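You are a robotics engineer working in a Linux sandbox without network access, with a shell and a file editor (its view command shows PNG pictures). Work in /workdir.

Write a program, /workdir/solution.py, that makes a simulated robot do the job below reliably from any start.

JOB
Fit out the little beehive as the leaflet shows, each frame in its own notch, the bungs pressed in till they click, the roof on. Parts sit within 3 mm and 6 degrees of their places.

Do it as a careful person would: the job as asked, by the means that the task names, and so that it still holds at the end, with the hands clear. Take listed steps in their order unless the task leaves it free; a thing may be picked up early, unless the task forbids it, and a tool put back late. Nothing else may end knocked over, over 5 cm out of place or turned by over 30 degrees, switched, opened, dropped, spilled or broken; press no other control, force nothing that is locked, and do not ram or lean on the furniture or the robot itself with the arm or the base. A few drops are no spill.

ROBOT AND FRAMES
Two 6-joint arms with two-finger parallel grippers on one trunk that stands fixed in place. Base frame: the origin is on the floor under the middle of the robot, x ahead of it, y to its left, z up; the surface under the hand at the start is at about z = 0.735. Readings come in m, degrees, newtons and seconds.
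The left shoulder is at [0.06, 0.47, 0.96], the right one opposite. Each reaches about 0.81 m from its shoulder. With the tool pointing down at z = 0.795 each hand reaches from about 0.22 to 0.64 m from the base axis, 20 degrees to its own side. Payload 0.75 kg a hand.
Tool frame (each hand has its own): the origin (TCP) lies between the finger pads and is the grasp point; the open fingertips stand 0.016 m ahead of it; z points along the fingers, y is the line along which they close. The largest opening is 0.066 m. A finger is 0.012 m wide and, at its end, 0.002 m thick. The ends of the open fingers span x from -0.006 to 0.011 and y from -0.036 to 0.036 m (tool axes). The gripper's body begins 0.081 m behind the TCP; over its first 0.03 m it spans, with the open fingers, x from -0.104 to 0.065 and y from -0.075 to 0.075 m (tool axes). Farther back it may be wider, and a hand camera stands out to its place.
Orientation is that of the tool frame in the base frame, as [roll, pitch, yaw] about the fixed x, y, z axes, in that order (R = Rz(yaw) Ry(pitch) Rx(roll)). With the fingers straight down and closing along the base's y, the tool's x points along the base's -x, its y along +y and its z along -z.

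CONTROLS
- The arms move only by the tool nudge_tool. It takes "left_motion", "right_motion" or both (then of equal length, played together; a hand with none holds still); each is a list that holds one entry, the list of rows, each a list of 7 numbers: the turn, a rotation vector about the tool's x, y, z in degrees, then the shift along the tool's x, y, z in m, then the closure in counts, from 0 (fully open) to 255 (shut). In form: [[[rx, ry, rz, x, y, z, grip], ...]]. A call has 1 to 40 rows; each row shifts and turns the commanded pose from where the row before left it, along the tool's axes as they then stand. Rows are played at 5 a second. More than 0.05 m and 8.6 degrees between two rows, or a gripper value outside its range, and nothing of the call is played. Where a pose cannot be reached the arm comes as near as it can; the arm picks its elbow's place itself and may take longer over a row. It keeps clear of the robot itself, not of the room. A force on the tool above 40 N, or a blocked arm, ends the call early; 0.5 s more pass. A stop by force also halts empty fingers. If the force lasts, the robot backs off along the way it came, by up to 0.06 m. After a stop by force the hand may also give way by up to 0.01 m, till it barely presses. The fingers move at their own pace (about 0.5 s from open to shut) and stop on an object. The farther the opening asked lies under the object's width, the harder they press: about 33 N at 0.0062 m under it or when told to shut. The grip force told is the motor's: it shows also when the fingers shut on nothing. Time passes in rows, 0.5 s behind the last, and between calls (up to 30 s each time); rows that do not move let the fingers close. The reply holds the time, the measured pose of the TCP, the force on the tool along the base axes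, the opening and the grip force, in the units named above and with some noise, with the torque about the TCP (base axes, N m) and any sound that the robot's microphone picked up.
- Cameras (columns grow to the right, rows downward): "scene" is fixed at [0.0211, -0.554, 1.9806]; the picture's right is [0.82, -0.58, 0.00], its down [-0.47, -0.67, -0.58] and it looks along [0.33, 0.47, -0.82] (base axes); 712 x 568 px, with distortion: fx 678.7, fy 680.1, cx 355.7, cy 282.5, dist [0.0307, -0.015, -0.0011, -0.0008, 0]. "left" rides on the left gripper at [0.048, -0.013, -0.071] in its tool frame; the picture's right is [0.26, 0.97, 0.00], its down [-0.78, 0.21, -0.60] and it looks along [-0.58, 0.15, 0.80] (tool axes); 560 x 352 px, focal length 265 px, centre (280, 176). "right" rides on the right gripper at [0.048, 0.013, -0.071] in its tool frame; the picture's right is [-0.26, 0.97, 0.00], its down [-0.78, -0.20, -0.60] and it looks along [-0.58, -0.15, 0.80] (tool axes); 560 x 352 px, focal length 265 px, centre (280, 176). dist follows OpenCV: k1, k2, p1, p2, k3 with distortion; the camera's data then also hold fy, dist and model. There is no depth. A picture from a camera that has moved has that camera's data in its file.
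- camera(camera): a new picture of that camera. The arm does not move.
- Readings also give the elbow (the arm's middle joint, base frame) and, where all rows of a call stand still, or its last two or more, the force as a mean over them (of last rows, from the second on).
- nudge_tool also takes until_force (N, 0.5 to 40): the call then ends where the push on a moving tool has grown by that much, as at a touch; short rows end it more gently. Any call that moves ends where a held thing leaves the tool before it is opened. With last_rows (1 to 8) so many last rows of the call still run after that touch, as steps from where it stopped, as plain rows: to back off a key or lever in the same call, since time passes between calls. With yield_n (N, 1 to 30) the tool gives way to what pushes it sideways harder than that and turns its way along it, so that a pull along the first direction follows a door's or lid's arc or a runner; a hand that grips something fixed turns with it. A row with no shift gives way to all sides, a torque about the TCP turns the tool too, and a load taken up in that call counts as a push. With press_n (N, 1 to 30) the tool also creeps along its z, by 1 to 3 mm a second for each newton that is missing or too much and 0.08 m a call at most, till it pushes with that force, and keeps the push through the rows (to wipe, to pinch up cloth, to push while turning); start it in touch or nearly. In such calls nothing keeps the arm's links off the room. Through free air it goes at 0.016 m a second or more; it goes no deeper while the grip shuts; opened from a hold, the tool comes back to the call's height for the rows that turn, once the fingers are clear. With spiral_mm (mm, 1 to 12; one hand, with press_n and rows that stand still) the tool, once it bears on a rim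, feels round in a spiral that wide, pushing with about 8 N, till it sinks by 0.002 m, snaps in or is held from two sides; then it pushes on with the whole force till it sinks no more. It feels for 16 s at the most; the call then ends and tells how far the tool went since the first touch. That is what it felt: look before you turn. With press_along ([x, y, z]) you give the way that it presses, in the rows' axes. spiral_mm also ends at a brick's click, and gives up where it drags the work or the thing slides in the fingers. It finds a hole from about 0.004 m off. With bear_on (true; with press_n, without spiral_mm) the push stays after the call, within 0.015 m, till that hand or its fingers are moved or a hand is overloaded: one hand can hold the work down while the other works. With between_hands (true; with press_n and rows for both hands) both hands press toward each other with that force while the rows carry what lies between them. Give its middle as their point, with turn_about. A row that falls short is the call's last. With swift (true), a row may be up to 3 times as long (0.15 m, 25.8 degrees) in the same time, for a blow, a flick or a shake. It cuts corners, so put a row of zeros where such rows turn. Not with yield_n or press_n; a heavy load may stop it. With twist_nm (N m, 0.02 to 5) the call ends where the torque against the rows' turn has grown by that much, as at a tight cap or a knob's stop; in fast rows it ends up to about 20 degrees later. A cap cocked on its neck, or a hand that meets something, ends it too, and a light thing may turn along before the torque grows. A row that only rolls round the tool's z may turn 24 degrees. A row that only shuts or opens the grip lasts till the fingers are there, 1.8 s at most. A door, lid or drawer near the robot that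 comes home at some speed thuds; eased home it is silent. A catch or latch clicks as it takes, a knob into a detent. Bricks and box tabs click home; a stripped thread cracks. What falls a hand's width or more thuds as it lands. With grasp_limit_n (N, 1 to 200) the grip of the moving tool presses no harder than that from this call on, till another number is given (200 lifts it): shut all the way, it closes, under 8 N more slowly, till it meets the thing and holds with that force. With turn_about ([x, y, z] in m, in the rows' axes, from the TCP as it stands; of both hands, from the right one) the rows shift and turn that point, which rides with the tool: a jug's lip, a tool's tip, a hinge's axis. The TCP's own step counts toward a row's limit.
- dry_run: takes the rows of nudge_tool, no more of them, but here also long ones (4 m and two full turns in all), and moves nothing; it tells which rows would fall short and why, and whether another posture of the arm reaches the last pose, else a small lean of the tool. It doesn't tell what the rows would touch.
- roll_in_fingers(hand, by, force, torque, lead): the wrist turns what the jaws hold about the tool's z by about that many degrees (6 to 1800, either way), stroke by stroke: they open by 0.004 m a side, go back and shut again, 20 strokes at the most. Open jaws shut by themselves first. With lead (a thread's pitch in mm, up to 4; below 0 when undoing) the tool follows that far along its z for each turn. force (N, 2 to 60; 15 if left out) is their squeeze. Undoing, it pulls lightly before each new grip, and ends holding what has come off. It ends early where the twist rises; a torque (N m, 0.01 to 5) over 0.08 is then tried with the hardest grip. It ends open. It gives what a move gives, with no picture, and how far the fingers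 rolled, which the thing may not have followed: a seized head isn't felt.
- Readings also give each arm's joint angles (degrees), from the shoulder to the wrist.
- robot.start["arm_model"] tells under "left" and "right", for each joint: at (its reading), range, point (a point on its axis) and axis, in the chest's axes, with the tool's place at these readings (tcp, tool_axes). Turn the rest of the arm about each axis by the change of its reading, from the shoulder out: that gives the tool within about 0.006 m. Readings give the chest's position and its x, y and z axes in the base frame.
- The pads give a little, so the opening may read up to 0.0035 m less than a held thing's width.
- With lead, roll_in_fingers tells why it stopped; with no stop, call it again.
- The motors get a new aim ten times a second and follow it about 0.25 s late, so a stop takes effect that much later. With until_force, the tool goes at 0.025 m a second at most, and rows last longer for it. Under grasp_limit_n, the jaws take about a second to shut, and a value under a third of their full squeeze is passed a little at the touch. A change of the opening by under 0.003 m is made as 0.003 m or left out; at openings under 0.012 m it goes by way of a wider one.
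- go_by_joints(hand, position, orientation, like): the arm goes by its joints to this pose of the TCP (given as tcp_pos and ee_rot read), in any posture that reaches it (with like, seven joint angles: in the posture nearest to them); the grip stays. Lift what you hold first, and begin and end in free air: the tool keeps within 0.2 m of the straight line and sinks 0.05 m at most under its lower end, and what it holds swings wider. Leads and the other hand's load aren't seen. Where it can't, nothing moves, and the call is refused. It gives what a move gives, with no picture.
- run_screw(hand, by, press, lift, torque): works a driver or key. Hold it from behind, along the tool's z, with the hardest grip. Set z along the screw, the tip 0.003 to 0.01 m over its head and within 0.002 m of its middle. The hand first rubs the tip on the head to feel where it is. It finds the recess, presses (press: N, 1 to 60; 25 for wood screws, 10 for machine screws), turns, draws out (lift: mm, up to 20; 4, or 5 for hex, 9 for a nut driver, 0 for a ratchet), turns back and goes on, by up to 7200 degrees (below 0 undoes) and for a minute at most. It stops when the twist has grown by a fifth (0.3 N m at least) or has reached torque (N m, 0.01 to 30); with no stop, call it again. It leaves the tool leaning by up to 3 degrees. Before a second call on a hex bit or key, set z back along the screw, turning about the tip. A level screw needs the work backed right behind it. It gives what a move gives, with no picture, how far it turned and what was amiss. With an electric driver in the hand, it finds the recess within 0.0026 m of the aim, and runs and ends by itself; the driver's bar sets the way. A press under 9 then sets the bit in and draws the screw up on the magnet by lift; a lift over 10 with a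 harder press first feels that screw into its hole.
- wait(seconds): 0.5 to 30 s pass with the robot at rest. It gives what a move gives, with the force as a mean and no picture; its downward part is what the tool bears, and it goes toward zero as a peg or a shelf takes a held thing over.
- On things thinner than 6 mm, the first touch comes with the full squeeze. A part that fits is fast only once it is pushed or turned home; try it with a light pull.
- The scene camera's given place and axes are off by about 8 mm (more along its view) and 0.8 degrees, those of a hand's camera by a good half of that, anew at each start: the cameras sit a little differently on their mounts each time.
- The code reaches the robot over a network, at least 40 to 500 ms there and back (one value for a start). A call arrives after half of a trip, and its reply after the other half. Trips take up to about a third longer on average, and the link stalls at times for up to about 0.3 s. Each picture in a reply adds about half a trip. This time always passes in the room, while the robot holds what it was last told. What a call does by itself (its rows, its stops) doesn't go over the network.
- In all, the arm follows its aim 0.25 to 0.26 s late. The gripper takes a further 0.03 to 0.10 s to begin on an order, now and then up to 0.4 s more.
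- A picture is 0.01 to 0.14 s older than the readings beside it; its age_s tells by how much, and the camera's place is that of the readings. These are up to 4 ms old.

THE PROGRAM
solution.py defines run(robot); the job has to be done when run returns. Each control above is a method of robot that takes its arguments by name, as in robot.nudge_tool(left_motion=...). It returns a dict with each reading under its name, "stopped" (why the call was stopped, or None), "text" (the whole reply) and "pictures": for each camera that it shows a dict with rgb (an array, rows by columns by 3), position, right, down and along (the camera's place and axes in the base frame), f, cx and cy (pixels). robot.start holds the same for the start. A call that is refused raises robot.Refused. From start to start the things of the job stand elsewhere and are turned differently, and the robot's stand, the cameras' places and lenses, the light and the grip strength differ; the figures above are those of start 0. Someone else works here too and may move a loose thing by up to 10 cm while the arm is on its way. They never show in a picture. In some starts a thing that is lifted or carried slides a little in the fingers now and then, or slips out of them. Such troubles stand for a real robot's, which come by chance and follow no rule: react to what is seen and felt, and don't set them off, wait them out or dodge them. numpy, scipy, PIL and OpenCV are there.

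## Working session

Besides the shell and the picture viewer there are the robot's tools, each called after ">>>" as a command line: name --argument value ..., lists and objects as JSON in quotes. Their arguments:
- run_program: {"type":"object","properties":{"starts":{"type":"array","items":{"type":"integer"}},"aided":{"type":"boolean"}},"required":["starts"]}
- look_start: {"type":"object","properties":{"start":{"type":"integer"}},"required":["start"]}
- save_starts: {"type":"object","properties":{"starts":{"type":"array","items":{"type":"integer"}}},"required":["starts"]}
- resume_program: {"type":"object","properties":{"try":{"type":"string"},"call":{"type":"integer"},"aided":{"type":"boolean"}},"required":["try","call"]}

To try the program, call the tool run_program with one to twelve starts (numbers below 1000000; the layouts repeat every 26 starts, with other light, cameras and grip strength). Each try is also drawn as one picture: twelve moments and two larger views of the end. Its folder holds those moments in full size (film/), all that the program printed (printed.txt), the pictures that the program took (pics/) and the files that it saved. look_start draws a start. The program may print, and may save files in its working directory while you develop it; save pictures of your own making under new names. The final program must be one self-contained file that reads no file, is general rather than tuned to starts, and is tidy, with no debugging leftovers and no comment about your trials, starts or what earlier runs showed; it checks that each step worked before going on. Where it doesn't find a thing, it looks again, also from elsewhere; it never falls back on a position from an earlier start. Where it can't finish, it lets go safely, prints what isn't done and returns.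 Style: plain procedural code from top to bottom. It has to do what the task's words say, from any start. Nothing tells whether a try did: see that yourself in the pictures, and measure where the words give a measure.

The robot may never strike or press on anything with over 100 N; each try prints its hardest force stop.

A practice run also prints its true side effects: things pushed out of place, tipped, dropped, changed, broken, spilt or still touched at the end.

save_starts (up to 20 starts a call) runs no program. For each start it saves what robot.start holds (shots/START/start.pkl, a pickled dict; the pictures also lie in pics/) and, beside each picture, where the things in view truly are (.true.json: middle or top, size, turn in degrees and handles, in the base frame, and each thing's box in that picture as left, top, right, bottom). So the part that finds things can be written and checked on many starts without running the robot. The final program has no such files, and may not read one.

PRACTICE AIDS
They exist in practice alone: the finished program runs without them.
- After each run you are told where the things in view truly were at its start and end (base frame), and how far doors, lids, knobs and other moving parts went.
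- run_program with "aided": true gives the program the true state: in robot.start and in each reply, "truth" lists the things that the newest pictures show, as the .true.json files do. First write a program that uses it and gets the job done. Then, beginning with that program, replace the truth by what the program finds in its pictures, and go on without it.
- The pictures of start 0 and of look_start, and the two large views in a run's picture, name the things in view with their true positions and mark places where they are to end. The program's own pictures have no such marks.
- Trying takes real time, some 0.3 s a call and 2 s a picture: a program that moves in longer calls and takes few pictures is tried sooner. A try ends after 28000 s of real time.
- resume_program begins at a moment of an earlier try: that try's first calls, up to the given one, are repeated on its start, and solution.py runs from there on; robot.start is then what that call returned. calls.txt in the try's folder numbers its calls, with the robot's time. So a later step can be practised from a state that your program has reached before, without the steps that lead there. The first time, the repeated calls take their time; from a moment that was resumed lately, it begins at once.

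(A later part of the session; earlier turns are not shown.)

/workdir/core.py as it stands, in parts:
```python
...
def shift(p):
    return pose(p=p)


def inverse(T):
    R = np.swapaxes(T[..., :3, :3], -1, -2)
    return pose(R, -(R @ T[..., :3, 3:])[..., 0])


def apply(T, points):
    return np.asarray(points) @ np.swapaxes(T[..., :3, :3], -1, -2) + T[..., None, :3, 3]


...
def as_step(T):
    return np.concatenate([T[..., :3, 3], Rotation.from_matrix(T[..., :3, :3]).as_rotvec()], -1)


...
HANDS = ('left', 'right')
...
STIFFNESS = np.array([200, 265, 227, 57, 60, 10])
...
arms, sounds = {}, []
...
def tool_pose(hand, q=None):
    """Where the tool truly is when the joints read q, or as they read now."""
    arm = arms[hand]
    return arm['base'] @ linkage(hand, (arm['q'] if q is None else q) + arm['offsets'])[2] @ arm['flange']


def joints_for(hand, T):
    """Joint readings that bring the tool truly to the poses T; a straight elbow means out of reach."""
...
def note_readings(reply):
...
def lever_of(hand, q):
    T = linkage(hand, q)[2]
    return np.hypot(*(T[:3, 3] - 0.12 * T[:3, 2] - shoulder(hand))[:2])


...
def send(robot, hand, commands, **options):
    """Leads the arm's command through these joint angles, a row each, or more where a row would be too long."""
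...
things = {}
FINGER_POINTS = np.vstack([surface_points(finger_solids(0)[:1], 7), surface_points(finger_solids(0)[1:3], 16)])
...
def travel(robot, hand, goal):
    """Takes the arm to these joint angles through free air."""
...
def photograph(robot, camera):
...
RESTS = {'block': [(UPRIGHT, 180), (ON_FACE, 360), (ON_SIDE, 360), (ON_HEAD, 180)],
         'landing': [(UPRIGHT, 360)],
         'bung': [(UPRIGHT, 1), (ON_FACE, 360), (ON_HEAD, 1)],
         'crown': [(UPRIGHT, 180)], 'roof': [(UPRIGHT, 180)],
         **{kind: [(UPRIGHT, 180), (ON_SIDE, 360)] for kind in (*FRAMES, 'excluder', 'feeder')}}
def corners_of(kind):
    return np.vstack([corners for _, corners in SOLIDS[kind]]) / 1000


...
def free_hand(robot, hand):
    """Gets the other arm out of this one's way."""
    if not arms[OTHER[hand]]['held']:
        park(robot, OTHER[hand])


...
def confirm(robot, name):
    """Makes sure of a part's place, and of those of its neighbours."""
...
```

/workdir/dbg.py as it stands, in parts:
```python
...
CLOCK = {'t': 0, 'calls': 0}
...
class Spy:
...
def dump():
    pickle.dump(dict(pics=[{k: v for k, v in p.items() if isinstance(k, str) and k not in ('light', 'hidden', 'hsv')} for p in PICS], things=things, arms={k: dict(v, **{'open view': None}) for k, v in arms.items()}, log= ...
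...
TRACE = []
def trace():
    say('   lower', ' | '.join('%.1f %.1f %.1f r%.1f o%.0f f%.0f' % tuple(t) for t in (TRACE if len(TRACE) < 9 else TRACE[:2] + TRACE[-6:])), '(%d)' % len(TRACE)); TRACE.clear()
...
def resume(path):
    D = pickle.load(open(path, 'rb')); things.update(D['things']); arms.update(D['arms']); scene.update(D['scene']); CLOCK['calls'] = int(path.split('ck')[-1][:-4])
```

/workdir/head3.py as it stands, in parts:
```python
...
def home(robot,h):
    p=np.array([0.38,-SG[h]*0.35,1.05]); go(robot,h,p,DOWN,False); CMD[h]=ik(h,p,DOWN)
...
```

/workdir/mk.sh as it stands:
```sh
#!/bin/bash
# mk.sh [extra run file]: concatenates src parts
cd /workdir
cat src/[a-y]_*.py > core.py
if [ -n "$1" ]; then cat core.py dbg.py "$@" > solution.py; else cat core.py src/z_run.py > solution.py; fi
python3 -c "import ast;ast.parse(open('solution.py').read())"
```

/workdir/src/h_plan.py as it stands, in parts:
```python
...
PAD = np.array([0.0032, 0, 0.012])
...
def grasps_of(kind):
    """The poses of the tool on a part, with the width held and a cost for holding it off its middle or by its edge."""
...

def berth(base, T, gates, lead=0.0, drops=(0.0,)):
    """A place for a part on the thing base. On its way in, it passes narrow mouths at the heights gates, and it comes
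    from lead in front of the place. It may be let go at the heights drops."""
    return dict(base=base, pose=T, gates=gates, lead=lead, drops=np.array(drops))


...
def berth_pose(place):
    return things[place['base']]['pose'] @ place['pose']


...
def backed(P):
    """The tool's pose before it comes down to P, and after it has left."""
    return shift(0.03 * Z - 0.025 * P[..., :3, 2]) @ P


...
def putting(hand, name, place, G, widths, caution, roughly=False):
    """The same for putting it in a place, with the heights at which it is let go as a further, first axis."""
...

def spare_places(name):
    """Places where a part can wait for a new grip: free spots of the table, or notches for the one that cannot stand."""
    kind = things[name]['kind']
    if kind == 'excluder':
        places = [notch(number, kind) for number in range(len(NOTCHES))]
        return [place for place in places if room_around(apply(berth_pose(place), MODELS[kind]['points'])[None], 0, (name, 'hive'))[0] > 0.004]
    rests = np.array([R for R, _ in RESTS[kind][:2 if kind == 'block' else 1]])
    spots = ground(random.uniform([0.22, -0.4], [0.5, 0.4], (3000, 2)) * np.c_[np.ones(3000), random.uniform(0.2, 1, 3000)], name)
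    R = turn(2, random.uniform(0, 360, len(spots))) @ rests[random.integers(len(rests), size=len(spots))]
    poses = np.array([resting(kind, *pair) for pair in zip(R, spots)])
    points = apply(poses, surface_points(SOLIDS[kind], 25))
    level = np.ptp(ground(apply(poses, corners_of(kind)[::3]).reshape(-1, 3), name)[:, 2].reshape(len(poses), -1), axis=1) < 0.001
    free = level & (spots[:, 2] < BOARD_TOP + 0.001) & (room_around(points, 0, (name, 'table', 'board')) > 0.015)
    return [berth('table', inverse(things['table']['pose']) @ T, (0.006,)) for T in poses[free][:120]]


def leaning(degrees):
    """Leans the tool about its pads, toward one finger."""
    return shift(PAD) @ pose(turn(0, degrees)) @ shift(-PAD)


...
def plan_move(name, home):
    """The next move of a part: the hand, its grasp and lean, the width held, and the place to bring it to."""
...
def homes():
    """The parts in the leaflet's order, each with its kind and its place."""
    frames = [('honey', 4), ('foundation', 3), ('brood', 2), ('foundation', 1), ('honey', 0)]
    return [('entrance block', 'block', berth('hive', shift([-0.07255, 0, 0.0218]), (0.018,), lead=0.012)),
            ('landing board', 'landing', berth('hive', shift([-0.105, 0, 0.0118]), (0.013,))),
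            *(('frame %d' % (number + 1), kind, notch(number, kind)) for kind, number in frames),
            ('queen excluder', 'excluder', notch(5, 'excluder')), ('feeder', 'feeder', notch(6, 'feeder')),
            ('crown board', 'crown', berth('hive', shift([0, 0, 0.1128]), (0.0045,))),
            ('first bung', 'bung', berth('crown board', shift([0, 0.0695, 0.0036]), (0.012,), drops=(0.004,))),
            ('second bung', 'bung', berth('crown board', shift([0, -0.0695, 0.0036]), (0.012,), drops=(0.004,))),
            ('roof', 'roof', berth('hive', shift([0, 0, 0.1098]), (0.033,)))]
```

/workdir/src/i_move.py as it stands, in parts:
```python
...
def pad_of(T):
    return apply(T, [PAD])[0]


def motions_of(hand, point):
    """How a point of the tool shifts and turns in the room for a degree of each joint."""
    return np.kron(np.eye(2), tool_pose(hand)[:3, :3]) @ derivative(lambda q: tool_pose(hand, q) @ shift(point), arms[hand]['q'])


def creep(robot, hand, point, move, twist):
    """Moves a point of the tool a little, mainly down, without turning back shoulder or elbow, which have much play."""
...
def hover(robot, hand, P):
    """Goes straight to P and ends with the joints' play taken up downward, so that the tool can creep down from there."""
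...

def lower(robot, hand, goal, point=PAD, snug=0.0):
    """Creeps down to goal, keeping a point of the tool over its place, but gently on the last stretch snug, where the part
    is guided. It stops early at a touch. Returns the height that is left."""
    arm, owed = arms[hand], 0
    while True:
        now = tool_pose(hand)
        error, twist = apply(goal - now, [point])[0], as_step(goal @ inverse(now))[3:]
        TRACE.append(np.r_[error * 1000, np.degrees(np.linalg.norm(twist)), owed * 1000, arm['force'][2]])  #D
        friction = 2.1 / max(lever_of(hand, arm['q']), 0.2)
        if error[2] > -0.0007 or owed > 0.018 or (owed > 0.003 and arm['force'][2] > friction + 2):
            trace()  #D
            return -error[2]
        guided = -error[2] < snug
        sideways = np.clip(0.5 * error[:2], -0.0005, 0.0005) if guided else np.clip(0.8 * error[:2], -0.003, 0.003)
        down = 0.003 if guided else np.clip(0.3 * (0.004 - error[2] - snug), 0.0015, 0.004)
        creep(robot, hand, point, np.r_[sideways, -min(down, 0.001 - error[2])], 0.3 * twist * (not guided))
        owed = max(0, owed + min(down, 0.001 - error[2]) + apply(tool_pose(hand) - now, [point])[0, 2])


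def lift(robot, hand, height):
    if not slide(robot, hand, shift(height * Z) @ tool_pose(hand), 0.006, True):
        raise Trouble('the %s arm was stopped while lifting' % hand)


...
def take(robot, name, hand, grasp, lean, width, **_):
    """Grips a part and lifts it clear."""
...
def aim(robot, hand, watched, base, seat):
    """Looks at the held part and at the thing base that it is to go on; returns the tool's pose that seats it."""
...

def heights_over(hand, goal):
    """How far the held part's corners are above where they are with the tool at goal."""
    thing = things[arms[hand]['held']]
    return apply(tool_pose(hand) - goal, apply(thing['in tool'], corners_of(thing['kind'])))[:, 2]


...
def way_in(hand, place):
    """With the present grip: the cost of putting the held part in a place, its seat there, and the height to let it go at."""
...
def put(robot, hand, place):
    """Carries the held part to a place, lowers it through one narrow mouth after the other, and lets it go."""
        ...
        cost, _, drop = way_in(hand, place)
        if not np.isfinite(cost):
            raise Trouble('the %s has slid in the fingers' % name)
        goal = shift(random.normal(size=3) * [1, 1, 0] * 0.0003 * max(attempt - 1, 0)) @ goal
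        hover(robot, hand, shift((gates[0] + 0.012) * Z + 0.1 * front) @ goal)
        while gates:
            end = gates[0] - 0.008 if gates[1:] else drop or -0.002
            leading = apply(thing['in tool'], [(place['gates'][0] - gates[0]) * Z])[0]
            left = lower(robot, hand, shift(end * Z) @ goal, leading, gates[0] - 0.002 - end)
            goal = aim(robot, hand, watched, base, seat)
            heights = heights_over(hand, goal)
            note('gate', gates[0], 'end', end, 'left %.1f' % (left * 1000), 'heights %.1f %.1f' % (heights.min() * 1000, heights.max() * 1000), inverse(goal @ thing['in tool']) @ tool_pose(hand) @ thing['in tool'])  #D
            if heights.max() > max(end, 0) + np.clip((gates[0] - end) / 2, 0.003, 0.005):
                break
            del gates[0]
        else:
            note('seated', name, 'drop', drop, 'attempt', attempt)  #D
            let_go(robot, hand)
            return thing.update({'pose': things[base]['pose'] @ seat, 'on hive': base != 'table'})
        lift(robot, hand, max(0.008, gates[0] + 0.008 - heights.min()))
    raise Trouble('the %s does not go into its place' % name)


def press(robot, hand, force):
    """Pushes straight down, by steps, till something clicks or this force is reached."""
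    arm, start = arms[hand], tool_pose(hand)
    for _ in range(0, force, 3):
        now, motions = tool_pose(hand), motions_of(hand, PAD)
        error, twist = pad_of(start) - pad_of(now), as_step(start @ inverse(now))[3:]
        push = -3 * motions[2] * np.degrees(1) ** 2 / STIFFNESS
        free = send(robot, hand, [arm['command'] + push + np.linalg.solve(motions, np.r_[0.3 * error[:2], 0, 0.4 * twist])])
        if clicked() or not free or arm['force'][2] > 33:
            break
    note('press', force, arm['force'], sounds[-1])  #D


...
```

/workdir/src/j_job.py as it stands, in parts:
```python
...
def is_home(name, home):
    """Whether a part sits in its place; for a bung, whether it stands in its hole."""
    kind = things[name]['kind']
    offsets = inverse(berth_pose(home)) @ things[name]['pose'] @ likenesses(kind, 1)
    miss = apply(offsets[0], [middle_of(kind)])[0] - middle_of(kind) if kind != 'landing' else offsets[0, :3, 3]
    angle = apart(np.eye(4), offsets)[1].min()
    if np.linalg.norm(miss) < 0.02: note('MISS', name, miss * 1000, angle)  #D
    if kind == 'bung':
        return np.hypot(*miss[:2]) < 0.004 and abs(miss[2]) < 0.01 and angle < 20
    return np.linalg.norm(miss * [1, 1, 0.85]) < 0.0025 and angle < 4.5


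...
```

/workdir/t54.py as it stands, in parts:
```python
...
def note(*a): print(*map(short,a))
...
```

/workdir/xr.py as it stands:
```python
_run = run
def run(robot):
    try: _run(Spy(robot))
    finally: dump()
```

```bash
cd /workdir && python3 - <<'EOF'
s=open('src/i_move.py').read()
old=s[s.index("def lower("):s.index("def lift(")]
new='''def lower(robot, hand, goal, point=PAD, mouth=0.0, snug=False):
    """Creeps down to goal, keeping a point of the tool over its place, and most slowly at the height of the mouth. Under
    a snug mouth, which guides the part, it steers gently. It stops early at a touch. Returns the height that is left."""
    arm, owed = arms[hand], 0
    while True:
        now = tool_pose(hand)
        error, twist = apply(goal - now, [point])[0], as_step(goal @ inverse(now))[3:]
        TRACE.append(np.r_[error * 1000, np.degrees(np.linalg.norm(twist)), owed * 1000, arm['force'][2]])  #D
        height, friction = -error[2], 2.1 / max(lever_of(hand, arm['q']), 0.2)
        if height < 0.0007 or owed > 0.018 or (owed > 0.003 and arm['force'][2] > friction + 2):
            trace()  #D
            return height
        if snug and height < mouth:
            sideways, down, twist = np.clip(0.5 * error[:2], -0.0005, 0.0005), 0.003, 0 * twist
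        else:
            sideways, down = np.clip(0.8 * error[:2], -0.003, 0.003), np.clip(0.3 * abs(height - mouth) + 0.0012, 0.0015, 0.004)
        down = min(down, height + 0.001)
        creep(robot, hand, point, np.r_[sideways, -down], 0.3 * twist)
        owed = max(0, owed + down + apply(tool_pose(hand) - now, [point])[0, 2])


'''
s=s.replace(old,new)
s=s.replace('''def heights_over(hand, goal):
    """How far the held part's corners are above where they are with the tool at goal."""
    thing = things[arms[hand]['held']]
    return apply(tool_pose(hand) - goal, apply(thing['in tool'], corners_of(thing['kind'])))[:, 2]
''','''def offsets_from(hand, goal):
    """How far the held part's corners are from where they are with the tool at goal."""
    thing = things[arms[hand]['held']]
    return apply(tool_pose(hand) - goal, apply(thing['in tool'], corners_of(thing['kind'])))
''')
s=s.replace('''            left = lower(robot, hand, shift(end * Z) @ goal, leading, gates[0] - 0.002 - end)
            goal = aim(robot, hand, watched, base, seat)
            heights = heights_over(hand, goal)
''','''            lower(robot, hand, shift(end * Z) @ goal, leading, gates[0] - 0.002 - end, not (gates[1:] or place['loose']))
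            goal = aim(robot, hand, watched, base, seat)
            offsets = offsets_from(hand, goal)
            heights, aside = offsets[:, 2], np.hypot(*offsets.mean(0)[:2])
''').replace("'left %.1f' % (left * 1000), ","")
s=s.replace('''                break
            del gates[0]
''','''                break
            if place['loose'] and not gates[1:] and aside > 0.0013 + 0.0002 * attempt:
                break
            del gates[0]
''')
old=s[s.index("def press("):]
new='''def clicks():
    return sum('snap' in sound or 'click' in sound for sound in sounds)


def press(robot, hand, spot, force):
    """Comes down on the tool's pose spot and pushes, by steps, till something clicks or this force is reached.
    Returns the height of the first touch."""
    arm, heard = arms[hand], clicks()
    hover(robot, hand, shift(0.018 * Z) @ spot)
    height, start = lower(robot, hand, spot), tool_pose(hand)
    for _ in range(14):
        now, motions = tool_pose(hand), motions_of(hand, PAD)
        error, twist = pad_of(start) - pad_of(now), as_step(start @ inverse(now))[3:]
        push = -3 * motions[2] * np.degrees(1) ** 2 / STIFFNESS
        free = send(robot, hand, [arm['command'] + push + np.linalg.solve(motions, np.r_[0.3 * error[:2], 0, 0.4 * twist])])
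        if not free or clicks() > heard or arm['force'][2] > force or np.linalg.norm(arm['force']) > 33:
            break
    note('press', force, arm['force'], sounds[-1], 'height %.1f' % (height * 1000))  #D
    lift(robot, hand, 0.025)
    return height


def press_home(robot, name, home):
    """Presses a bung in with the fingertips, on either side in turn, as it goes in askew. Tells whether it is home."""
    G, widths, _ = grasps_of('bung')
    options = [(hand, *putting(hand, name, home, G, widths, 0.6)) for hand in HANDS]
    hand, P, _, cost = min(options, key=lambda option: option[3].min())
    P = P.reshape(-1, 4, 4)[cost.argmin()]
    tip = min(apply(P, FINGER_POINTS * [1, 0, 1]), key=lambda point: point[2])
    top = berth_pose(home)[:3, 3] + corners_of('bung')[:, 2].max() * Z
    spots = itertools.cycle([shift(top - tip + side * np.cross(Z, P[:3, 1])) @ P for side in (0.006, -0.006)])
    free_hand(robot, hand)
    arms[hand]['grip'] = 0.012
    travel(robot, hand, joints_for(hand, backed(shift(top - tip) @ P)))
    heard = clicks()
    for force in (13, 24, 27, 30, 30, 30):
        if clicks() == heard:
            press(robot, hand, next(spots), force)
    heights = [press(robot, hand, next(spots), 21) for _ in range(2)]
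    return clicks() > heard or max(heights) < 0.001

'''
s=s.replace(old,new)
open('src/i_move.py','w').write(s)

s=open('src/h_plan.py').read()
s=s.replace('''def berth(base, T, gates, lead=0.0, drops=(0.0,)):
    """A place for a part on the thing base. On its way in, it passes narrow mouths at the heights gates, and it comes
    from lead in front of the place. It may be let go at the heights drops."""
    return dict(base=base, pose=T, gates=gates, lead=lead, drops=np.array(drops))''','''def berth(base, T, gates, lead=0.0, drops=(0.0,), loose=False):
    """A place for a part on the thing base. On its way in, it passes narrow mouths at the heights gates, and it comes
    from lead in front of the place. It may be let go at the heights drops. A loose place does not centre the part."""
    return dict(base=base, pose=T, gates=gates, lead=lead, drops=np.array(drops), loose=loose)''')
s=s.replace("shift([0, 0, 0.1098]), (0.033,)))]","shift([0, 0, 0.1098]), (0.033, 0.009), drops=(0.0018,), loose=True))]")
open('src/h_plan.py','w').write(s)
s=open('src/j_job.py').read()
s=s.replace("return np.linalg.norm(miss * [1, 1, 0.85]) < 0.0025 and angle < 4.5","return np.linalg.norm(miss * [1, 1, 0.85]) < (0.0025 if kind in ('crown', 'roof') else 0.003) and angle < 5")
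open('src/j_job.py','w').write(s)
EOF
cat > x11.py <<'EOF'
def run(robot):
    robot = Spy(robot); resume('/workdir/runs/034_start9/ck455.pkl'); note_readings(robot.wait(seconds=.5))
    name = 'queen excluder'; home = [h for n, k, h in homes() if n == name][0]
    def tell(tag):
        photograph(robot, 'scene'); print(tag, [(t['name'][:5], t['centre'], t['yaw'], t['tilt']) for t in CLOCK['last']['truth'] if t['name'] == name])
    try:
        for _ in range(5):
            confirm(robot, name)
            move = plan_move(name, home); take(robot, name, **move); hand = move['hand']
            things[name]['kind'] = 'excluder'
            src = RESTS['excluder']
            places = table_places(name)
            place = min(places, key=lambda place: way_in(hand, place)[0])
            put(robot, hand, place); tell('put')
    finally: dump()
EOF
python3 - <<'EOF'
s=open('/workdir/src/h_plan.py').read()
a=s.index("def spare_places"); b=s.index("def leaning")
f=s[a:b].replace("def spare_places","def table_places").replace("if kind == 'excluder':","if False:")
open('/workdir/x11.py','a').write('\n'+f)
EOF
./mk.sh x11.py; grep -n "CHECKPOINT\|PLAN" runs/034_start9/notes.txt | cut -c1-60 | sed -n 12,20p
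```

```text
163:[334 771s] PLAN frame 2 left 3.166 (1, 0) [629.5 224.7 8
192:[395 866s] CHECKPOINT
194:[397 872s] PLAN frame 1 left 5.876 (1, 0) [ 631.4  328.1
223:[455 968s] CHECKPOINT
225:[458 979s] PLAN queen excluder right 4.174 (1, 0) [ 442.
254:[519 1075s] CHECKPOINT
256:[521 1081s] PLAN feeder right 4.413 (1, 0) [ 449.  -264.
290:[591 1183s] CHECKPOINT
292:[595 1201s] PLAN crown board left 3.093 (1, 0) [409.3 24
```

>>> resume_program --try "034_start9" --call 455 --aided true

```text
start 9: the program crashed; ended at 1035 s after 36 calls; force stops 0; side effects: none; picture: runs/036_start9/film.png
truly, at the start (base frame, m): mating hive box middle [0.517, 0.006, 0.802], turned -90.0 degrees; honey frame middle [0.626, 0.348, 0.785], turned -90.0 degrees; foundation frame middle [0.625, 0.192, 0.785], turned -90.0 degrees; brood frame middle [0.626, 0.4, 0.785], turned -90.0 degrees; foundation frame middle [0.625, 0.244, 0.785], turned -90.0 degrees; honey frame middle [0.626, 0.296, 0.785], turned -90.0 degrees; queen excluder middle [0.445, -0.179, 0.787], turned -90.0 degrees; frame feeder middle [0.445, -0.244, 0.786], turned -90.0 degrees; landing board middle [0.37, -0.424, 0.754], turned 155.0 degrees; entrance block middle [0.479, -0.379, 0.766], turned -90.0 degrees; crown board middle [0.398, 0.269, 0.756], turned -5.0 degrees; hive roof middle [0.613, -0.292, 0.773], turned -90.0 degrees; feed hole bung middle [0.474, -0.309, 0.755], turned -90.0 degrees; feed hole bung middle [0.414, -0.309, 0.755], turned -90.0 degrees; hive parts board middle [0.536, 0.006, 0.745], turned -90.0 degrees
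truly, at the end (base frame, m): mating hive box middle [0.517, 0.006, 0.802], turned -90.0 degrees; honey frame middle [0.547, 0.103, 0.814], turned -90.0 degrees; foundation frame middle [0.546, 0.001, 0.814], turned -90.0 degrees; brood frame middle [0.547, 0.035, 0.814], turned -90.0 degrees; foundation frame middle [0.547, 0.069, 0.814], turned -90.0 degrees; honey frame middle [0.546, -0.033, 0.814], turned -90.0 degrees; queen excluder middle [0.277, -0.082, 0.739], turned -106.0 degrees; frame feeder middle [0.445, -0.244, 0.786], turned -90.0 degrees; landing board middle [0.442, 0.006, 0.766], turned -90.0 degrees; entrance block middle [0.474, 0.007, 0.788], turned 90.0 degrees; crown board middle [0.398, 0.269, 0.756], turned -5.0 degrees; hive roof middle [0.613, -0.292, 0.773], turned -90.0 degrees; feed hole bung middle [0.475, -0.309, 0.755], turned -90.0 degrees; feed hole bung middle [0.415, -0.309, 0.755], turned -90.0 degrees; hive parts board middle [0.536, 0.006, 0.745], turned -90.0 degrees
put [('queen', [0.277, -0.082, 0.739], -106.0, 88)]
Traceback (most recent call last):
  File "solution.py", line 1765, in run
    move = plan_move(name, home); take(robot, name, **move); hand = move['hand']
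  File "solution.py", line 1303, in plan_move
    raise Trouble('no grip on the %s leads to its place' % name)
<run_path>.Trouble: no grip on the queen excluder leads to its place
```

```bash
cd /workdir; ./mk.sh xr.py
```

```text
(no output)
```

>>> run_program --starts '[5,6,8,10,13,17,20,21,23,14]' --aided true

```text
start 5: the program did not end by itself; ended at 1150 s after 616 calls; force stops 0; side effects: none; picture: runs/037_start5/film.png
truly, at the start (base frame, m): mating hive box middle [0.526, 0.015, 0.802], turned -90.0 degrees; honey frame middle [0.633, 0.358, 0.785], turned -90.0 degrees; foundation frame middle [0.633, 0.202, 0.785], turned -90.0 degrees; foundation frame middle [0.633, 0.254, 0.785], turned -90.0 degrees; honey frame middle [0.633, 0.306, 0.785], turned -90.0 degrees; queen excluder middle [0.455, -0.17, 0.787], turned -90.0 degrees; frame feeder middle [0.459, -0.245, 0.786], turned 85.0 degrees; landing board middle [0.311, -0.374, 0.745], turned 106.0 degrees; entrance block middle [0.47, -0.43, 0.763], turned 121.0 degrees; crown board middle [0.435, 0.357, 0.759], turned 97.0 degrees; hive roof middle [0.617, -0.35, 0.773], turned 90.0 degrees; feed hole bung middle [0.485, -0.3, 0.755], turned -90.0 degrees; feed hole bung middle [0.423, -0.333, 0.755], turned -172.0 degrees; hive parts board middle [0.545, 0.015, 0.745], turned -90.0 degrees
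truly, at the end (base frame, m): mating hive box middle [0.527, 0.015, 0.802], turned -90.0 degrees; foundation frame middle [0.556, 0.077, 0.814], turned -90.0 degrees; frame feeder middle [0.557, -0.08, 0.813], turned 90.0 degrees; landing board middle [0.451, 0.015, 0.766], turned -89.0 degrees; entrance block middle [0.483, 0.014, 0.788], turned -90.0 degrees; crown board middle [0.557, 0.014, 0.872], turned 90.0 degrees; hive roof middle [0.617, -0.35, 0.773], turned 90.0 degrees; feed hole bung middle [0.485, -0.3, 0.755], turned -90.0 degrees; feed hole bung middle [0.423, -0.333, 0.755], turned -172.0 degrees; hive parts board middle [0.545, 0.015, 0.745], turned -90.0 degrees

start 6: the program ran to its end; ended at 2381 s after 1093 calls; force stops 0; side effects: none; picture: runs/037_start6/film.png
truly, at the start (base frame, m): mating hive box middle [0.526, 0.015, 0.802], turned -90.0 degrees; honey frame middle [0.633, 0.358, 0.785], turned -90.0 degrees; foundation frame middle [0.633, 0.202, 0.785], turned -90.0 degrees; brood frame middle [0.633, 0.41, 0.785], turned -90.0 degrees; foundation frame middle [0.633, 0.254, 0.785], turned -90.0 degrees; honey frame middle [0.633, 0.306, 0.785], turned -90.0 degrees; queen excluder middle [0.455, -0.17, 0.787], turned -90.0 degrees; frame feeder middle [0.316, -0.418, 0.777], turned -28.0 degrees; landing board middle [0.457, -0.417, 0.754], turned -85.0 degrees; entrance block middle [0.35, -0.158, 0.745], turned 159.0 degrees; crown board middle [0.415, 0.335, 0.756], turned -26.0 degrees; hive roof middle [0.666, -0.373, 0.772], turned -88.0 degrees; feed hole bung middle [0.461, -0.209, 0.755], turned -62.0 degrees; feed hole bung middle [0.452, -0.306, 0.755], turned 127.0 degrees
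truly, at the end (base frame, m): mating hive box middle [0.527, 0.017, 0.802], turned -90.0 degrees; landing board middle [0.451, 0.016, 0.766], turned -90.0 degrees; entrance block middle [0.483, 0.017, 0.788], turned -90.0 degrees; hive roof middle [0.556, 0.019, 0.884], turned -90.0 degrees
Trying again: the entrance block is no longer there.
Trying again: the landing board has slid in the fingers.
Trying again: the right arm was stopped while lifting.
The queen excluder slipped out of the fingers.
The hive is fitted out.

start 8: the program ran to its end; ended at 2116 s after 1179 calls; force stops 1, the hardest at 40 N; side effects: none; picture: runs/037_start8/film.png
truly, at the start (base frame, m): mating hive box middle [0.526, 0.015, 0.802], turned -90.0 degrees; honey frame middle [0.633, 0.358, 0.785], turned -90.0 degrees; foundation frame middle [0.633, 0.202, 0.785], turned -90.0 degrees; brood frame middle [0.633, 0.41, 0.785], turned -90.0 degrees; foundation frame middle [0.633, 0.254, 0.785], turned -90.0 degrees; honey frame middle [0.633, 0.306, 0.785], turned -90.0 degrees; queen excluder middle [0.455, -0.17, 0.787], turned -90.0 degrees; frame feeder middle [0.455, -0.235, 0.786], turned -90.0 degrees; landing board middle [0.351, -0.377, 0.75], turned -51.0 degrees; entrance block middle [0.475, -0.464, 0.741], turned 1.0 degrees; crown board middle [0.418, 0.309, 0.759], turned 108.0 degrees; hive roof middle [0.623, -0.282, 0.773], turned -90.0 degrees; feed hole bung middle [0.485, -0.3, 0.755], turned -90.0 degrees; feed hole bung middle [0.442, -0.345, 0.755], turned -84.0 degrees
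truly, at the end (base frame, m): mating hive box middle [0.529, 0.026, 0.802], turned -93.0 degrees; landing board middle [0.454, 0.031, 0.766], turned -93.0 degrees; entrance block middle [0.486, 0.028, 0.788], turned 87.0 degrees; hive roof middle [0.558, 0.024, 0.884], turned -93.0 degrees
Trying again: the hive is not where it was.
Trying again: the hive is not where it was.
Trying again: the hive is not where it was.
Trying again: the hive is not where it was.
The hive is fitted out.

start 10: the program ran to its end; ended at 1755 s after 964 calls; force stops 0; side effects: none; picture: runs/037_start10/film.png
truly, at the start (base frame, m): mating hive box middle [0.526, 0.015, 0.802], turned -90.0 degrees; honey frame middle [0.633, 0.358, 0.785], turned -90.0 degrees; foundation frame middle [0.633, 0.202, 0.785], turned -90.0 degrees; brood frame middle [0.633, 0.41, 0.785], turned -90.0 degrees; foundation frame middle [0.633, 0.254, 0.785], turned -90.0 degrees; honey frame middle [0.633, 0.306, 0.785], turned -90.0 degrees; queen excluder middle [0.455, -0.17, 0.787], turned -90.0 degrees; frame feeder middle [0.229, -0.349, 0.777], turned -129.0 degrees; landing board middle [0.419, -0.314, 0.754], turned 81.0 degrees; entrance block middle [0.502, -0.413, 0.766], turned -108.0 degrees; crown board middle [0.416, 0.273, 0.756], turned 18.0 degrees; hive roof middle [0.623, -0.282, 0.773], turned -90.0 degrees; feed hole bung middle [0.503, -0.216, 0.755], turned -41.0 degrees; feed hole bung middle [0.387, -0.413, 0.755], turned -141.0 degrees
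truly, at the end (base frame, m): mating hive box middle [0.526, 0.016, 0.802], turned -90.0 degrees; landing board middle [0.451, 0.016, 0.766], turned -90.0 degrees; entrance block middle [0.483, 0.015, 0.788], turned -88.0 degrees; hive roof middle [0.556, 0.016, 0.884], turned -90.0 degrees
Trying again: the landing board is no longer there.
Trying again: the right arm was stopped while lifting.
The roof slipped out of the fingers.
The hive is fitted out.

start 13: the program ran to its end; ended at 2004 s after 951 calls; force stops 0; side effects: none; picture: runs/037_start13/film.png
truly, at the start (base frame, m): mating hive box middle [0.513, -0.062, 0.802], turned -91.0 degrees; honey frame middle [0.625, 0.28, 0.785], turned -91.0 degrees; foundation frame middle [0.623, 0.124, 0.785], turned -91.0 degrees; brood frame middle [0.626, 0.332, 0.785], turned -91.0 degrees; foundation frame middle [0.624, 0.176, 0.785], turned -91.0 degrees; honey frame middle [0.624, 0.228, 0.785], turned -91.0 degrees; queen excluder middle [0.439, -0.246, 0.787], turned -91.0 degrees; frame feeder middle [0.439, -0.311, 0.786], turned -91.0 degrees; landing board middle [0.398, -0.509, 0.753], turned 43.0 degrees; entrance block middle [0.376, -0.204, 0.766], turned 172.0 degrees; crown board middle [0.435, 0.231, 0.759], turned 97.0 degrees; hive roof middle [0.606, -0.36, 0.773], turned -91.0 degrees; feed hole bung middle [0.46, -0.401, 0.755], turned 44.0 degrees; feed hole bung middle [0.408, -0.402, 0.755], turned -66.0 degrees; hive parts board middle [0.532, -0.062, 0.745], turned -91.0 degrees
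truly, at the end (base frame, m): mating hive box middle [0.513, -0.06, 0.802], turned -91.0 degrees; landing board middle [0.437, -0.058, 0.766], turned -90.0 degrees; entrance block middle [0.469, -0.06, 0.788], turned -91.0 degrees; hive roof middle [0.542, -0.06, 0.884], turned -90.0 degrees
Trying again: the crown board is not where it was.
The hive is fitted out.

start 17: the program did not end by itself; ended at 1412 s after 652 calls; force stops 0; side effects: none; picture: runs/037_start17/film.png
truly, at the start (base frame, m): mating hive box middle [0.526, 0.015, 0.802], turned -90.0 degrees; honey frame middle [0.633, 0.358, 0.785], turned -90.0 degrees; foundation frame middle [0.633, 0.202, 0.785], turned -90.0 degrees; brood frame middle [0.633, 0.41, 0.785], turned -90.0 degrees; foundation frame middle [0.633, 0.254, 0.785], turned -90.0 degrees; honey frame middle [0.633, 0.306, 0.785], turned -90.0 degrees; queen excluder middle [0.455, -0.17, 0.787], turned -90.0 degrees; frame feeder middle [0.455, -0.235, 0.786], turned -90.0 degrees; landing board middle [0.42, -0.36, 0.754], turned -90.0 degrees; entrance block middle [0.483, -0.395, 0.766], turned 171.0 degrees; crown board middle [0.416, 0.31, 0.756], turned -1.0 degrees; hive roof middle [0.623, -0.282, 0.773], turned -90.0 degrees; feed hole bung middle [0.36, -0.104, 0.749], turned -105.0 degrees; feed hole bung middle [0.3, -0.394, 0.746], turned 129.0 degrees
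truly, at the end (base frame, m): mating hive box middle [0.527, 0.015, 0.802], turned -90.0 degrees; foundation frame middle [0.557, 0.077, 0.814], turned -90.0 degrees; frame feeder middle [0.557, -0.079, 0.813], turned -90.0 degrees; landing board middle [0.451, 0.014, 0.766], turned -89.0 degrees; entrance block middle [0.484, 0.015, 0.788], turned 91.0 degrees; crown board middle [0.557, 0.014, 0.872], turned -90.0 degrees; hive roof middle [0.623, -0.282, 0.773], turned -90.0 degrees; feed hole bung middle [0.36, -0.104, 0.749], turned -105.0 degrees; feed hole bung middle [0.3, -0.394, 0.746], turned 129.0 degrees

start 20: the program ran to its end; ended at 1923 s after 960 calls; force stops 0; side effects: none; picture: runs/037_start20/film.png
truly, at the start (base frame, m): mating hive box middle [0.526, -0.035, 0.802], turned -90.0 degrees; honey frame middle [0.633, 0.308, 0.785], turned -90.0 degrees; foundation frame middle [0.633, 0.152, 0.785], turned -90.0 degrees; brood frame middle [0.633, 0.36, 0.785], turned -90.0 degrees; foundation frame middle [0.633, 0.204, 0.785], turned -90.0 degrees; honey frame middle [0.633, 0.256, 0.785], turned -90.0 degrees; queen excluder middle [0.455, -0.22, 0.787], turned -90.0 degrees; frame feeder middle [0.455, -0.285, 0.786], turned -90.0 degrees; landing board middle [0.407, -0.362, 0.754], turned -12.0 degrees; entrance block middle [0.478, -0.482, 0.763], turned 76.0 degrees; crown board middle [0.463, 0.346, 0.757], turned 95.0 degrees; hive roof middle [0.623, -0.332, 0.773], turned -90.0 degrees; feed hole bung middle [0.297, -0.147, 0.746], turned -99.0 degrees; feed hole bung middle [0.321, -0.434, 0.746], turned 21.0 degrees; hive parts board middle [0.545, -0.035, 0.745], turned -90.0 degrees
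truly, at the end (base frame, m): mating hive box middle [0.525, -0.034, 0.802], turned -91.0 degrees; landing board middle [0.449, -0.034, 0.766], turned -90.0 degrees; entrance block middle [0.481, -0.033, 0.788], turned -91.0 degrees; hive roof middle [0.553, -0.034, 0.884], turned -90.0 degrees
The hive is fitted out.

start 21: the program ran to its end; ended at 2113 s after 1172 calls; force stops 0; side effects: none; picture: runs/037_start21/film.png
truly, at the start (base frame, m): mating hive box middle [0.526, 0.065, 0.802], turned -90.0 degrees; honey frame middle [0.633, 0.408, 0.785], turned -90.0 degrees; foundation frame middle [0.633, 0.252, 0.785], turned -90.0 degrees; brood frame middle [0.633, 0.46, 0.785], turned -90.0 degrees; foundation frame middle [0.633, 0.304, 0.785], turned -90.0 degrees; honey frame middle [0.633, 0.356, 0.785], turned -90.0 degrees; queen excluder middle [0.455, -0.12, 0.787], turned -90.0 degrees; frame feeder middle [0.455, -0.185, 0.786], turned -90.0 degrees; landing board middle [0.376, -0.382, 0.752], turned -1.0 degrees; entrance block middle [0.461, -0.369, 0.766], turned -28.0 degrees; crown board middle [0.402, 0.386, 0.756], turned 145.0 degrees; hive roof middle [0.623, -0.232, 0.773], turned -90.0 degrees; feed hole bung middle [0.485, -0.25, 0.755], turned -90.0 degrees; feed hole bung middle [0.413, -0.294, 0.755], turned 58.0 degrees; hive parts board middle [0.545, 0.065, 0.745], turned -90.0 degrees
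truly, at the end (base frame, m): mating hive box middle [0.527, 0.064, 0.802], turned -89.0 degrees; landing board middle [0.452, 0.062, 0.766], turned -89.0 degrees; entrance block middle [0.484, 0.064, 0.788], turned 91.0 degrees; hive roof middle [0.556, 0.064, 0.884], turned -89.0 degrees
Trying again: the landing board does not go into its place.
Trying again: the left arm was stopped on its way.
The frame 5 slipped out of the fingers.
The hive is fitted out.

start 23: the program ran to its end; ended at 2035 s after 1183 calls; force stops 0; side effects: none; picture: runs/037_start23/film.png
truly, at the start (base frame, m): mating hive box middle [0.526, -0.085, 0.802], turned -90.0 degrees; honey frame middle [0.633, 0.258, 0.785], turned -90.0 degrees; foundation frame middle [0.633, 0.102, 0.785], turned -90.0 degrees; brood frame middle [0.633, 0.31, 0.785], turned -90.0 degrees; foundation frame middle [0.633, 0.154, 0.785], turned -90.0 degrees; honey frame middle [0.633, 0.206, 0.785], turned -90.0 degrees; queen excluder middle [0.455, -0.27, 0.787], turned -90.0 degrees; frame feeder middle [0.455, -0.335, 0.786], turned -90.0 degrees; landing board middle [0.34, -0.528, 0.745], turned -80.0 degrees; entrance block middle [0.478, -0.401, 0.766], turned 143.0 degrees; crown board middle [0.413, 0.288, 0.756], turned 35.0 degrees; hive roof middle [0.623, -0.382, 0.773], turned -90.0 degrees; feed hole bung middle [0.4, -0.211, 0.755], turned -81.0 degrees; feed hole bung middle [0.425, -0.4, 0.755], turned -90.0 degrees
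truly, at the end (base frame, m): mating hive box middle [0.525, -0.084, 0.802], turned -91.0 degrees; landing board middle [0.449, -0.083, 0.766], turned -91.0 degrees; entrance block middle [0.482, -0.083, 0.788], turned 90.0 degrees; hive roof middle [0.553, -0.083, 0.884], turned -91.0 degrees
Trying again: the left arm was stopped while lifting.
The crown board slipped out of the fingers.
The hive is fitted out.

start 14: the program ran to its end; ended at 1905 s after 944 calls; force stops 5, the hardest at 40 N; side effects: none; picture: runs/037_start14/film.png
truly, at the start (base frame, m): mating hive box middle [0.526, 0.065, 0.802], turned -90.0 degrees; honey frame middle [0.633, 0.408, 0.785], turned -90.0 degrees; foundation frame middle [0.633, 0.252, 0.785], turned -90.0 degrees; brood frame middle [0.633, 0.46, 0.785], turned -90.0 degrees; foundation frame middle [0.633, 0.304, 0.785], turned -90.0 degrees; honey frame middle [0.633, 0.356, 0.785], turned -90.0 degrees; queen excluder middle [0.455, -0.12, 0.787], turned -90.0 degrees; frame feeder middle [0.455, -0.185, 0.786], turned -90.0 degrees; landing board middle [0.428, -0.247, 0.754], turned -13.0 degrees; entrance block middle [0.299, -0.027, 0.757], turned -168.0 degrees; crown board middle [0.432, 0.402, 0.759], turned 59.0 degrees; hive roof middle [0.623, -0.232, 0.773], turned -90.0 degrees; feed hole bung middle [0.476, -0.385, 0.747], turned 104.0 degrees; feed hole bung middle [0.32, -0.347, 0.746], turned 45.0 degrees; hive parts board middle [0.545, 0.065, 0.745], turned -90.0 degrees
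truly, at the end (base frame, m): mating hive box middle [0.506, 0.046, 0.802], turned -91.0 degrees; landing board middle [0.43, 0.048, 0.766], turned -91.0 degrees; entrance block middle [0.463, 0.047, 0.788], turned -92.0 degrees; hive roof middle [0.535, 0.045, 0.884], turned -91.0 degrees
Trying again: the right arm was held up.
Trying again: the right arm was held up.
Trying again: the right arm was held up.
Trying again: the right arm was held up.
The hive is fitted out.
```

```bash
cd /workdir; python3 ev.py 037 | grep -v "HIVE MOVED \[ \?-\?[01]\.[0-9] \+-\?[01]\.[0-9] " | cut -c1-260; for s in 5 17; do tail -3 runs/037_start$s/notes.txt | cut -c1-200; cat runs/037_start$s/printed.txt | tail -3; done
```

```text
== runs/037_start10 [962 1745s] MI
  attempts entranc:0 landing:0 frame5:0 frame4:0 frame3:0 frame2:0 frame1:0 queenex:0 feeder:0 feeder:0 crownbo:0 firstbu:0 secondb:0 secondb:0 roof:0 | presses 9
   [94 318s] TROUBLE the landing board is no longer there
   [911 1656s] STOP stopped in row 5 (right hand): the held thing left the tool; the commanded pose is now the measured one []
   [911 1656s] TROUBLE the right arm was stopped while lifting
  own  entranc 0.4/1 landing 1.1/1 frame5 0.7/1 frame4 0.8/1 frame3 1.7/1 frame2 1.0/1 frame1 0.4/0 queenex 0.5/1 feeder 1.7/0 crownbo 0.7/0 roof 1.9/0
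  true entranc0 1.1/0/2 landing0 1.0/0/0 honey f1 0.2/0/0 foundat1 0.9/0/0 brood f0 1.4/0/0 foundat0 0.9/0/0 honey f0 1.0/0/0 queen e0 0.9/0/1 frame f0 0.1/0/0 crown b0 0.2/0/0 feed ho1 0.5/0/0 feed ho0 1.2/0/0 hive ro0 1.3/0/0
== runs/037_start13 [950 1995s] MI
  attempts entranc:0 landing:0 frame5:0 frame5:0 frame4:0 frame4:0 frame3:0 frame2:0 frame1:0 queenex:0 feeder:0 crownbo:0 crownbo:0 firstbu:0 secondb:0 roof:0 | presses 9
   [822 1750s] TROUBLE the crown board is not where it was
  own  entranc 0.7/1 landing 1.2/1 frame5 0.5/1 frame4 1.0/1 frame3 1.3/1 frame2 0.9/1 frame1 0.7/1 queenex 0.7/1 feeder 3.4/1 crownbo 2.0/0 roof 2.2/1
  true entranc0 0.9/0/0 landing0 0.8/0/1 honey f1 0.8/0/0 foundat1 0.5/0/0 brood f0 0.8/0/0 foundat0 0.6/0/0 honey f0 0.9/0/0 queen e0 0.5/0/0 frame f0 0.8/0/0 crown b0 1.2/0/1 feed ho1 0.1/0/0 feed ho0 1.7/0/0 hive ro0 1.1/0/1
== runs/037_start14 [943 1895s] MI
  attempts entranc:0 landing:0 frame5:0 frame4:0 frame3:0 frame2:0 frame1:0 queenex:0 feeder:0 crownbo:0 firstbu:0 firstbu:0 secondb:0 roof:1 | presses 7
   [513 1041s] HIVE MOVED [-0.   1.5  0.   0.   0.  -0.4]
   [847 1654s] STOP stopped in row 7 (right hand): the force on the tool passed its limit at 40 N (the readings are from after the st
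   [847 1654s] TROUBLE the right arm was held up
   [849 1658s] STOP stopped in row 4 (right hand): the force on the tool passed its limit at 40 N (the readings are from after the st
   [858 1690s] HIVE MOVED [-0.6 -3.6  0.   0.   0.   0.2]
   [860 1696s] STOP stopped in row 5 (right hand): the force on the tool passed its limit at 40 N (the readings are from after the st
   [860 1696s] TROUBLE the right arm was held up
   [872 1737s] HIVE MOVED [-10.6  -9.9   0.    0.    0.   -1.5]
   [873 1741s] STOP stopped in row 5 (right hand): the force on the tool passed its limit at 40 N (the readings are from after the st
   [873 1741s] TROUBLE the right arm was held up
   [888 1789s] STOP stopped in row 5 (right hand): the force on the tool passed its limit at 40 N (the readings are from after the st
   [888 1789s] TROUBLE the right arm was held up
   [898 1828s] HIVE MOVED [-7.1 -7.6  0.   0.   0.   0.3]
  own  entranc 1.3/0 landing 0.6/1 frame5 0.5/0 frame4 1.0/1 frame3 1.3/1 frame2 0.2/1 frame1 1.7/2 queenex 1.1/0 feeder 2.0/0 crownbo 0.6/0 roof 1.6/0
  true entranc0 0.5/0/-1 landing0 0.8/0/0 honey f1 0.8/0/0 foundat1 1.1/0/0 brood f0 1.5/0/0 foundat0 1.0/0/0 honey f0 1.3/0/0 queen e0 1.2/0/0 frame f0 0.8/0/0 crown b0 0.5/0/0 feed ho0 0.3/0/0 feed ho1 1.3/0/0 hive ro0 1.1/0/0
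== runs/037_start17 [652 1411s] co
  attempts entranc:2 landing:0 frame5:0 frame4:0 frame3:0 frame2:0 frame1:0 queenex:0 feeder:1 crownbo:0 | presses 0
   [470 1046s] HIVE MOVED [1.  0.3 0.  0.  0.  0.4]
  own  entranc 0.8/1 landing 2.1/1 frame5 0.8/1 frame4 2.8/1 frame3 1.7/1 frame2 0.9/1 frame1 3.2/0 queenex 0.8/0 feeder 3.3/1 crownbo 0.9/0
== runs/037_start20 [958 1911s] MI
  attempts entranc:0 landing:0 frame5:0 frame5:0 frame4:0 frame4:1 frame3:0 frame2:0 frame1:0 queenex:0 feeder:0 crownbo:0 crownbo:0 firstbu:0 secondb:0 roof:0 | presses 10
   [131 422s] HIVE MOVED [1.7 2.  0.  0.  0.  0.1]
   [225 605s] HIVE MOVED [-1.2 -2.2  0.   0.   0.  -0.1]
  own  entranc 0.5/0 landing 1.1/1 frame5 0.9/0 frame4 0.7/1 frame3 0.9/0 frame2 1.1/1 frame1 2.2/2 queenex 0.7/0 feeder 1.9/1 crownbo 1.7/0 roof 2.3/0
  true entranc0 0.6/0/0 landing0 1.4/0/1 honey f1 0.8/0/0 foundat1 0.5/0/0 brood f0 0.7/0/0 foundat0 0.6/0/0 honey f0 0.9/0/0 queen e0 1.2/0/0 frame f0 0.8/0/0 crown b0 0.6/0/1 feed ho1 0.1/0/0 feed ho0 1.7/1/0 hive ro0 1.6/0/1
== runs/037_start21 [1170 2102s] M
  attempts entranc:0 entranc:2 landing:0 landing:1 frame5:1 frame4:0 frame3:0 frame2:1 frame1:0 queenex:0 feeder:0 crownbo:0 firstbu:0 firstbu:0 secondb:0 roof:0 roof:1 | presses 10
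   [252 587s] TROUBLE the landing board does not go into its place
   [305 693s] STOP stopped in row 1 (left hand): the held thing left the tool; the commanded pose is now the measured one []
   [305 693s] TROUBLE the left arm was stopped on its way
   [381 800s] HIVE MOVED [ 1.  -0.9  0.   0.   0.   0.3]
  own  entranc 0.7/1 landing 0.6/1 frame5 0.8/1 frame4 0.8/0 frame3 1.3/1 frame2 1.2/0 frame1 1.4/1 queenex 1.1/1 feeder 2.2/1 crownbo 0.9/0 roof 1.2/1
  true entranc0 0.9/0/0 landing0 1.2/0/0 honey f1 1.3/0/0 foundat1 1.0/0/0 brood f0 0.7/0/0 foundat0 1.1/0/0 honey f0 0.8/0/0 queen e0 0.9/0/0 frame f0 0.5/0/0 crown b0 1.2/0/0 feed ho0 0.9/1/0 feed ho1 1.1/0/0 hive ro0 1.1/0/0
== runs/037_start23 [1182 2027s] M
  attempts entranc:0 landing:2 frame5:0 frame5:0 frame4:0 frame4:0 frame3:2 frame3:0 frame2:0 frame1:1 queenex:0 feeder:0 feeder:0 feeder:0 crownbo:0 crownbo:0 firstbu:0 secondb:0 roof:0 | presses 10
   [862 1516s] STOP stopped in row 6 (left hand): the held thing left the tool; the commanded pose is now the measured one []
   [862 1516s] TROUBLE the left arm was stopped while lifting
  own  entranc 0.9/0 landing 2.4/0 frame5 0.5/1 frame4 1.1/0 frame3 1.5/2 frame2 0.7/0 frame1 1.9/1 queenex 1.1/1 feeder 3.3/1 crownbo 0.7/0 roof 1.9/1
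  true entranc0 0.5/0/1 landing0 0.5/0/0 honey f1 0.8/0/1 foundat1 0.5/0/0 brood f0 0.8/0/0 foundat0 1.3/0/1 honey f0 1.0/0/0 queen e0 0.5/0/0 frame f0 0.8/0/0 crown b0 1.2/0/0 feed ho0 2.5/0/0[-2.3  1.   0. ] feed ho1 0.9/0/0 hive ro0 2.1/0/0
== runs/037_start5 [616 1149s] co
  attempts entranc:0 landing:0 frame5:0 frame4:0 frame3:0 frame2:0 frame1:0 queenex:0 feeder:0 crownbo:0 | presses 0
  own  entranc 0.3/0 landing 0.6/1 frame5 0.4/1 frame4 1.0/1 frame3 1.3/1 frame2 1.0/0 frame1 1.4/1 queenex 1.6/0 feeder 2.4/0 crownbo 0.7/0
== runs/037_start6 [1092 2371s] M
  attempts entranc:0 landing:0 landing:0 frame5:0 frame4:0 frame3:0 frame2:0 frame1:0 frame1:1 queenex:0 feeder:0 crownbo:0 firstbu:0 firstbu:0 secondb:0 roof:0 roof:0 | presses 10
   [60 274s] TROUBLE the entrance block is no longer there
   [162 504s] TROUBLE the landing board has slid in the fingers
   [601 1338s] HIVE MOVED [0.8 2.2 0.  0.  0.  0.4]
   [614 1383s] STOP stopped in row 5 (right hand): the held thing left the tool; the commanded pose is now the measured one []
   [614 1383s] TROUBLE the right arm was stopped while lifting
  own  entranc 0.8/1 landing 1.3/1 frame5 0.8/1 frame4 1.3/1 frame3 1.2/0 frame2 0.7/0 frame1 0.9/0 queenex 0.9/1 feeder 1.9/0 crownbo 1.2/0 roof 2.2/1
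  true entranc0 0.6/0/0 landing0 1.1/0/0 honey f1 1.0/0/0 foundat1 0.2/0/0 brood f0 0.2/0/0 foundat0 0.2/0/0 honey f0 1.1/0/0 queen e0 1.4/0/0 frame f0 0.1/0/0 crown b0 1.0/0/0 feed ho0 1.5/1/0 feed ho1 1.6/2/0 hive ro0 2.2/0/0[-0.1  2.   1. ]
== runs/037_start8 [1177 2105s] M
  attempts entranc:1 landing:0 frame5:0 frame4:0 frame3:0 frame2:0 frame1:0 queenex:0 feeder:0 crownbo:0 firstbu:0 firstbu:0 secondb:0 roof:0 roof:1 | presses 9
   [122 393s] HIVE MOVED [ 2.9  7.8  0.   0.   0.  -3.4]
   [527 1049s] STOP stopped in row 1 (right hand): the force on the tool passed its limit at 40 N (the readings are from after the st
   [589 1141s] TROUBLE the hive is not where it was
   [644 1212s] TROUBLE the hive is not where it was
   [697 1281s] TROUBLE the hive is not where it was
   [753 1354s] TROUBLE the hive is not where it was
  own  entranc 1.1/1 landing 1.7/1 frame5 0.9/1 frame4 1.5/2 frame3 0.3/0 frame2 1.7/1 frame1 1.6/0 queenex 0.2/1 feeder 2.5/0 crownbo 0.6/0 roof 1.6/0
  true entranc0 0.5/0/0 landing0 1.4/0/0 honey f1 1.1/0/0 foundat1 1.3/0/0 brood f0 1.5/0/0 foundat0 0.8/0/0 honey f0 1.6/0/0 queen e0 0.9/0/0 frame f0 0.4/0/0 crown b0 0.6/0/0 feed ho0 1.3/0/0 feed ho1 0.4/1/0 hive ro0 1.1/0/0
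[612 1132s] MISS crown board [ 0.45 -0.36  0.44] 0.3193
[612 1132s] CHECKPOINT
[616 1149s] confirm first bung score 0.69 n 65 strain 0.1 at [ 469.8 -306.5  745.7    0.3    2.3    0.9]
[648 1393s] MISS crown board [ 0.3  -0.45  0.72] 0.1576
[648 1393s] CHECKPOINT
[652 1411s] confirm first bung score 0.77 n 75 strain 0.0 at [ 288.8 -407.2  735.     0.3   -0.4    0.1]
```

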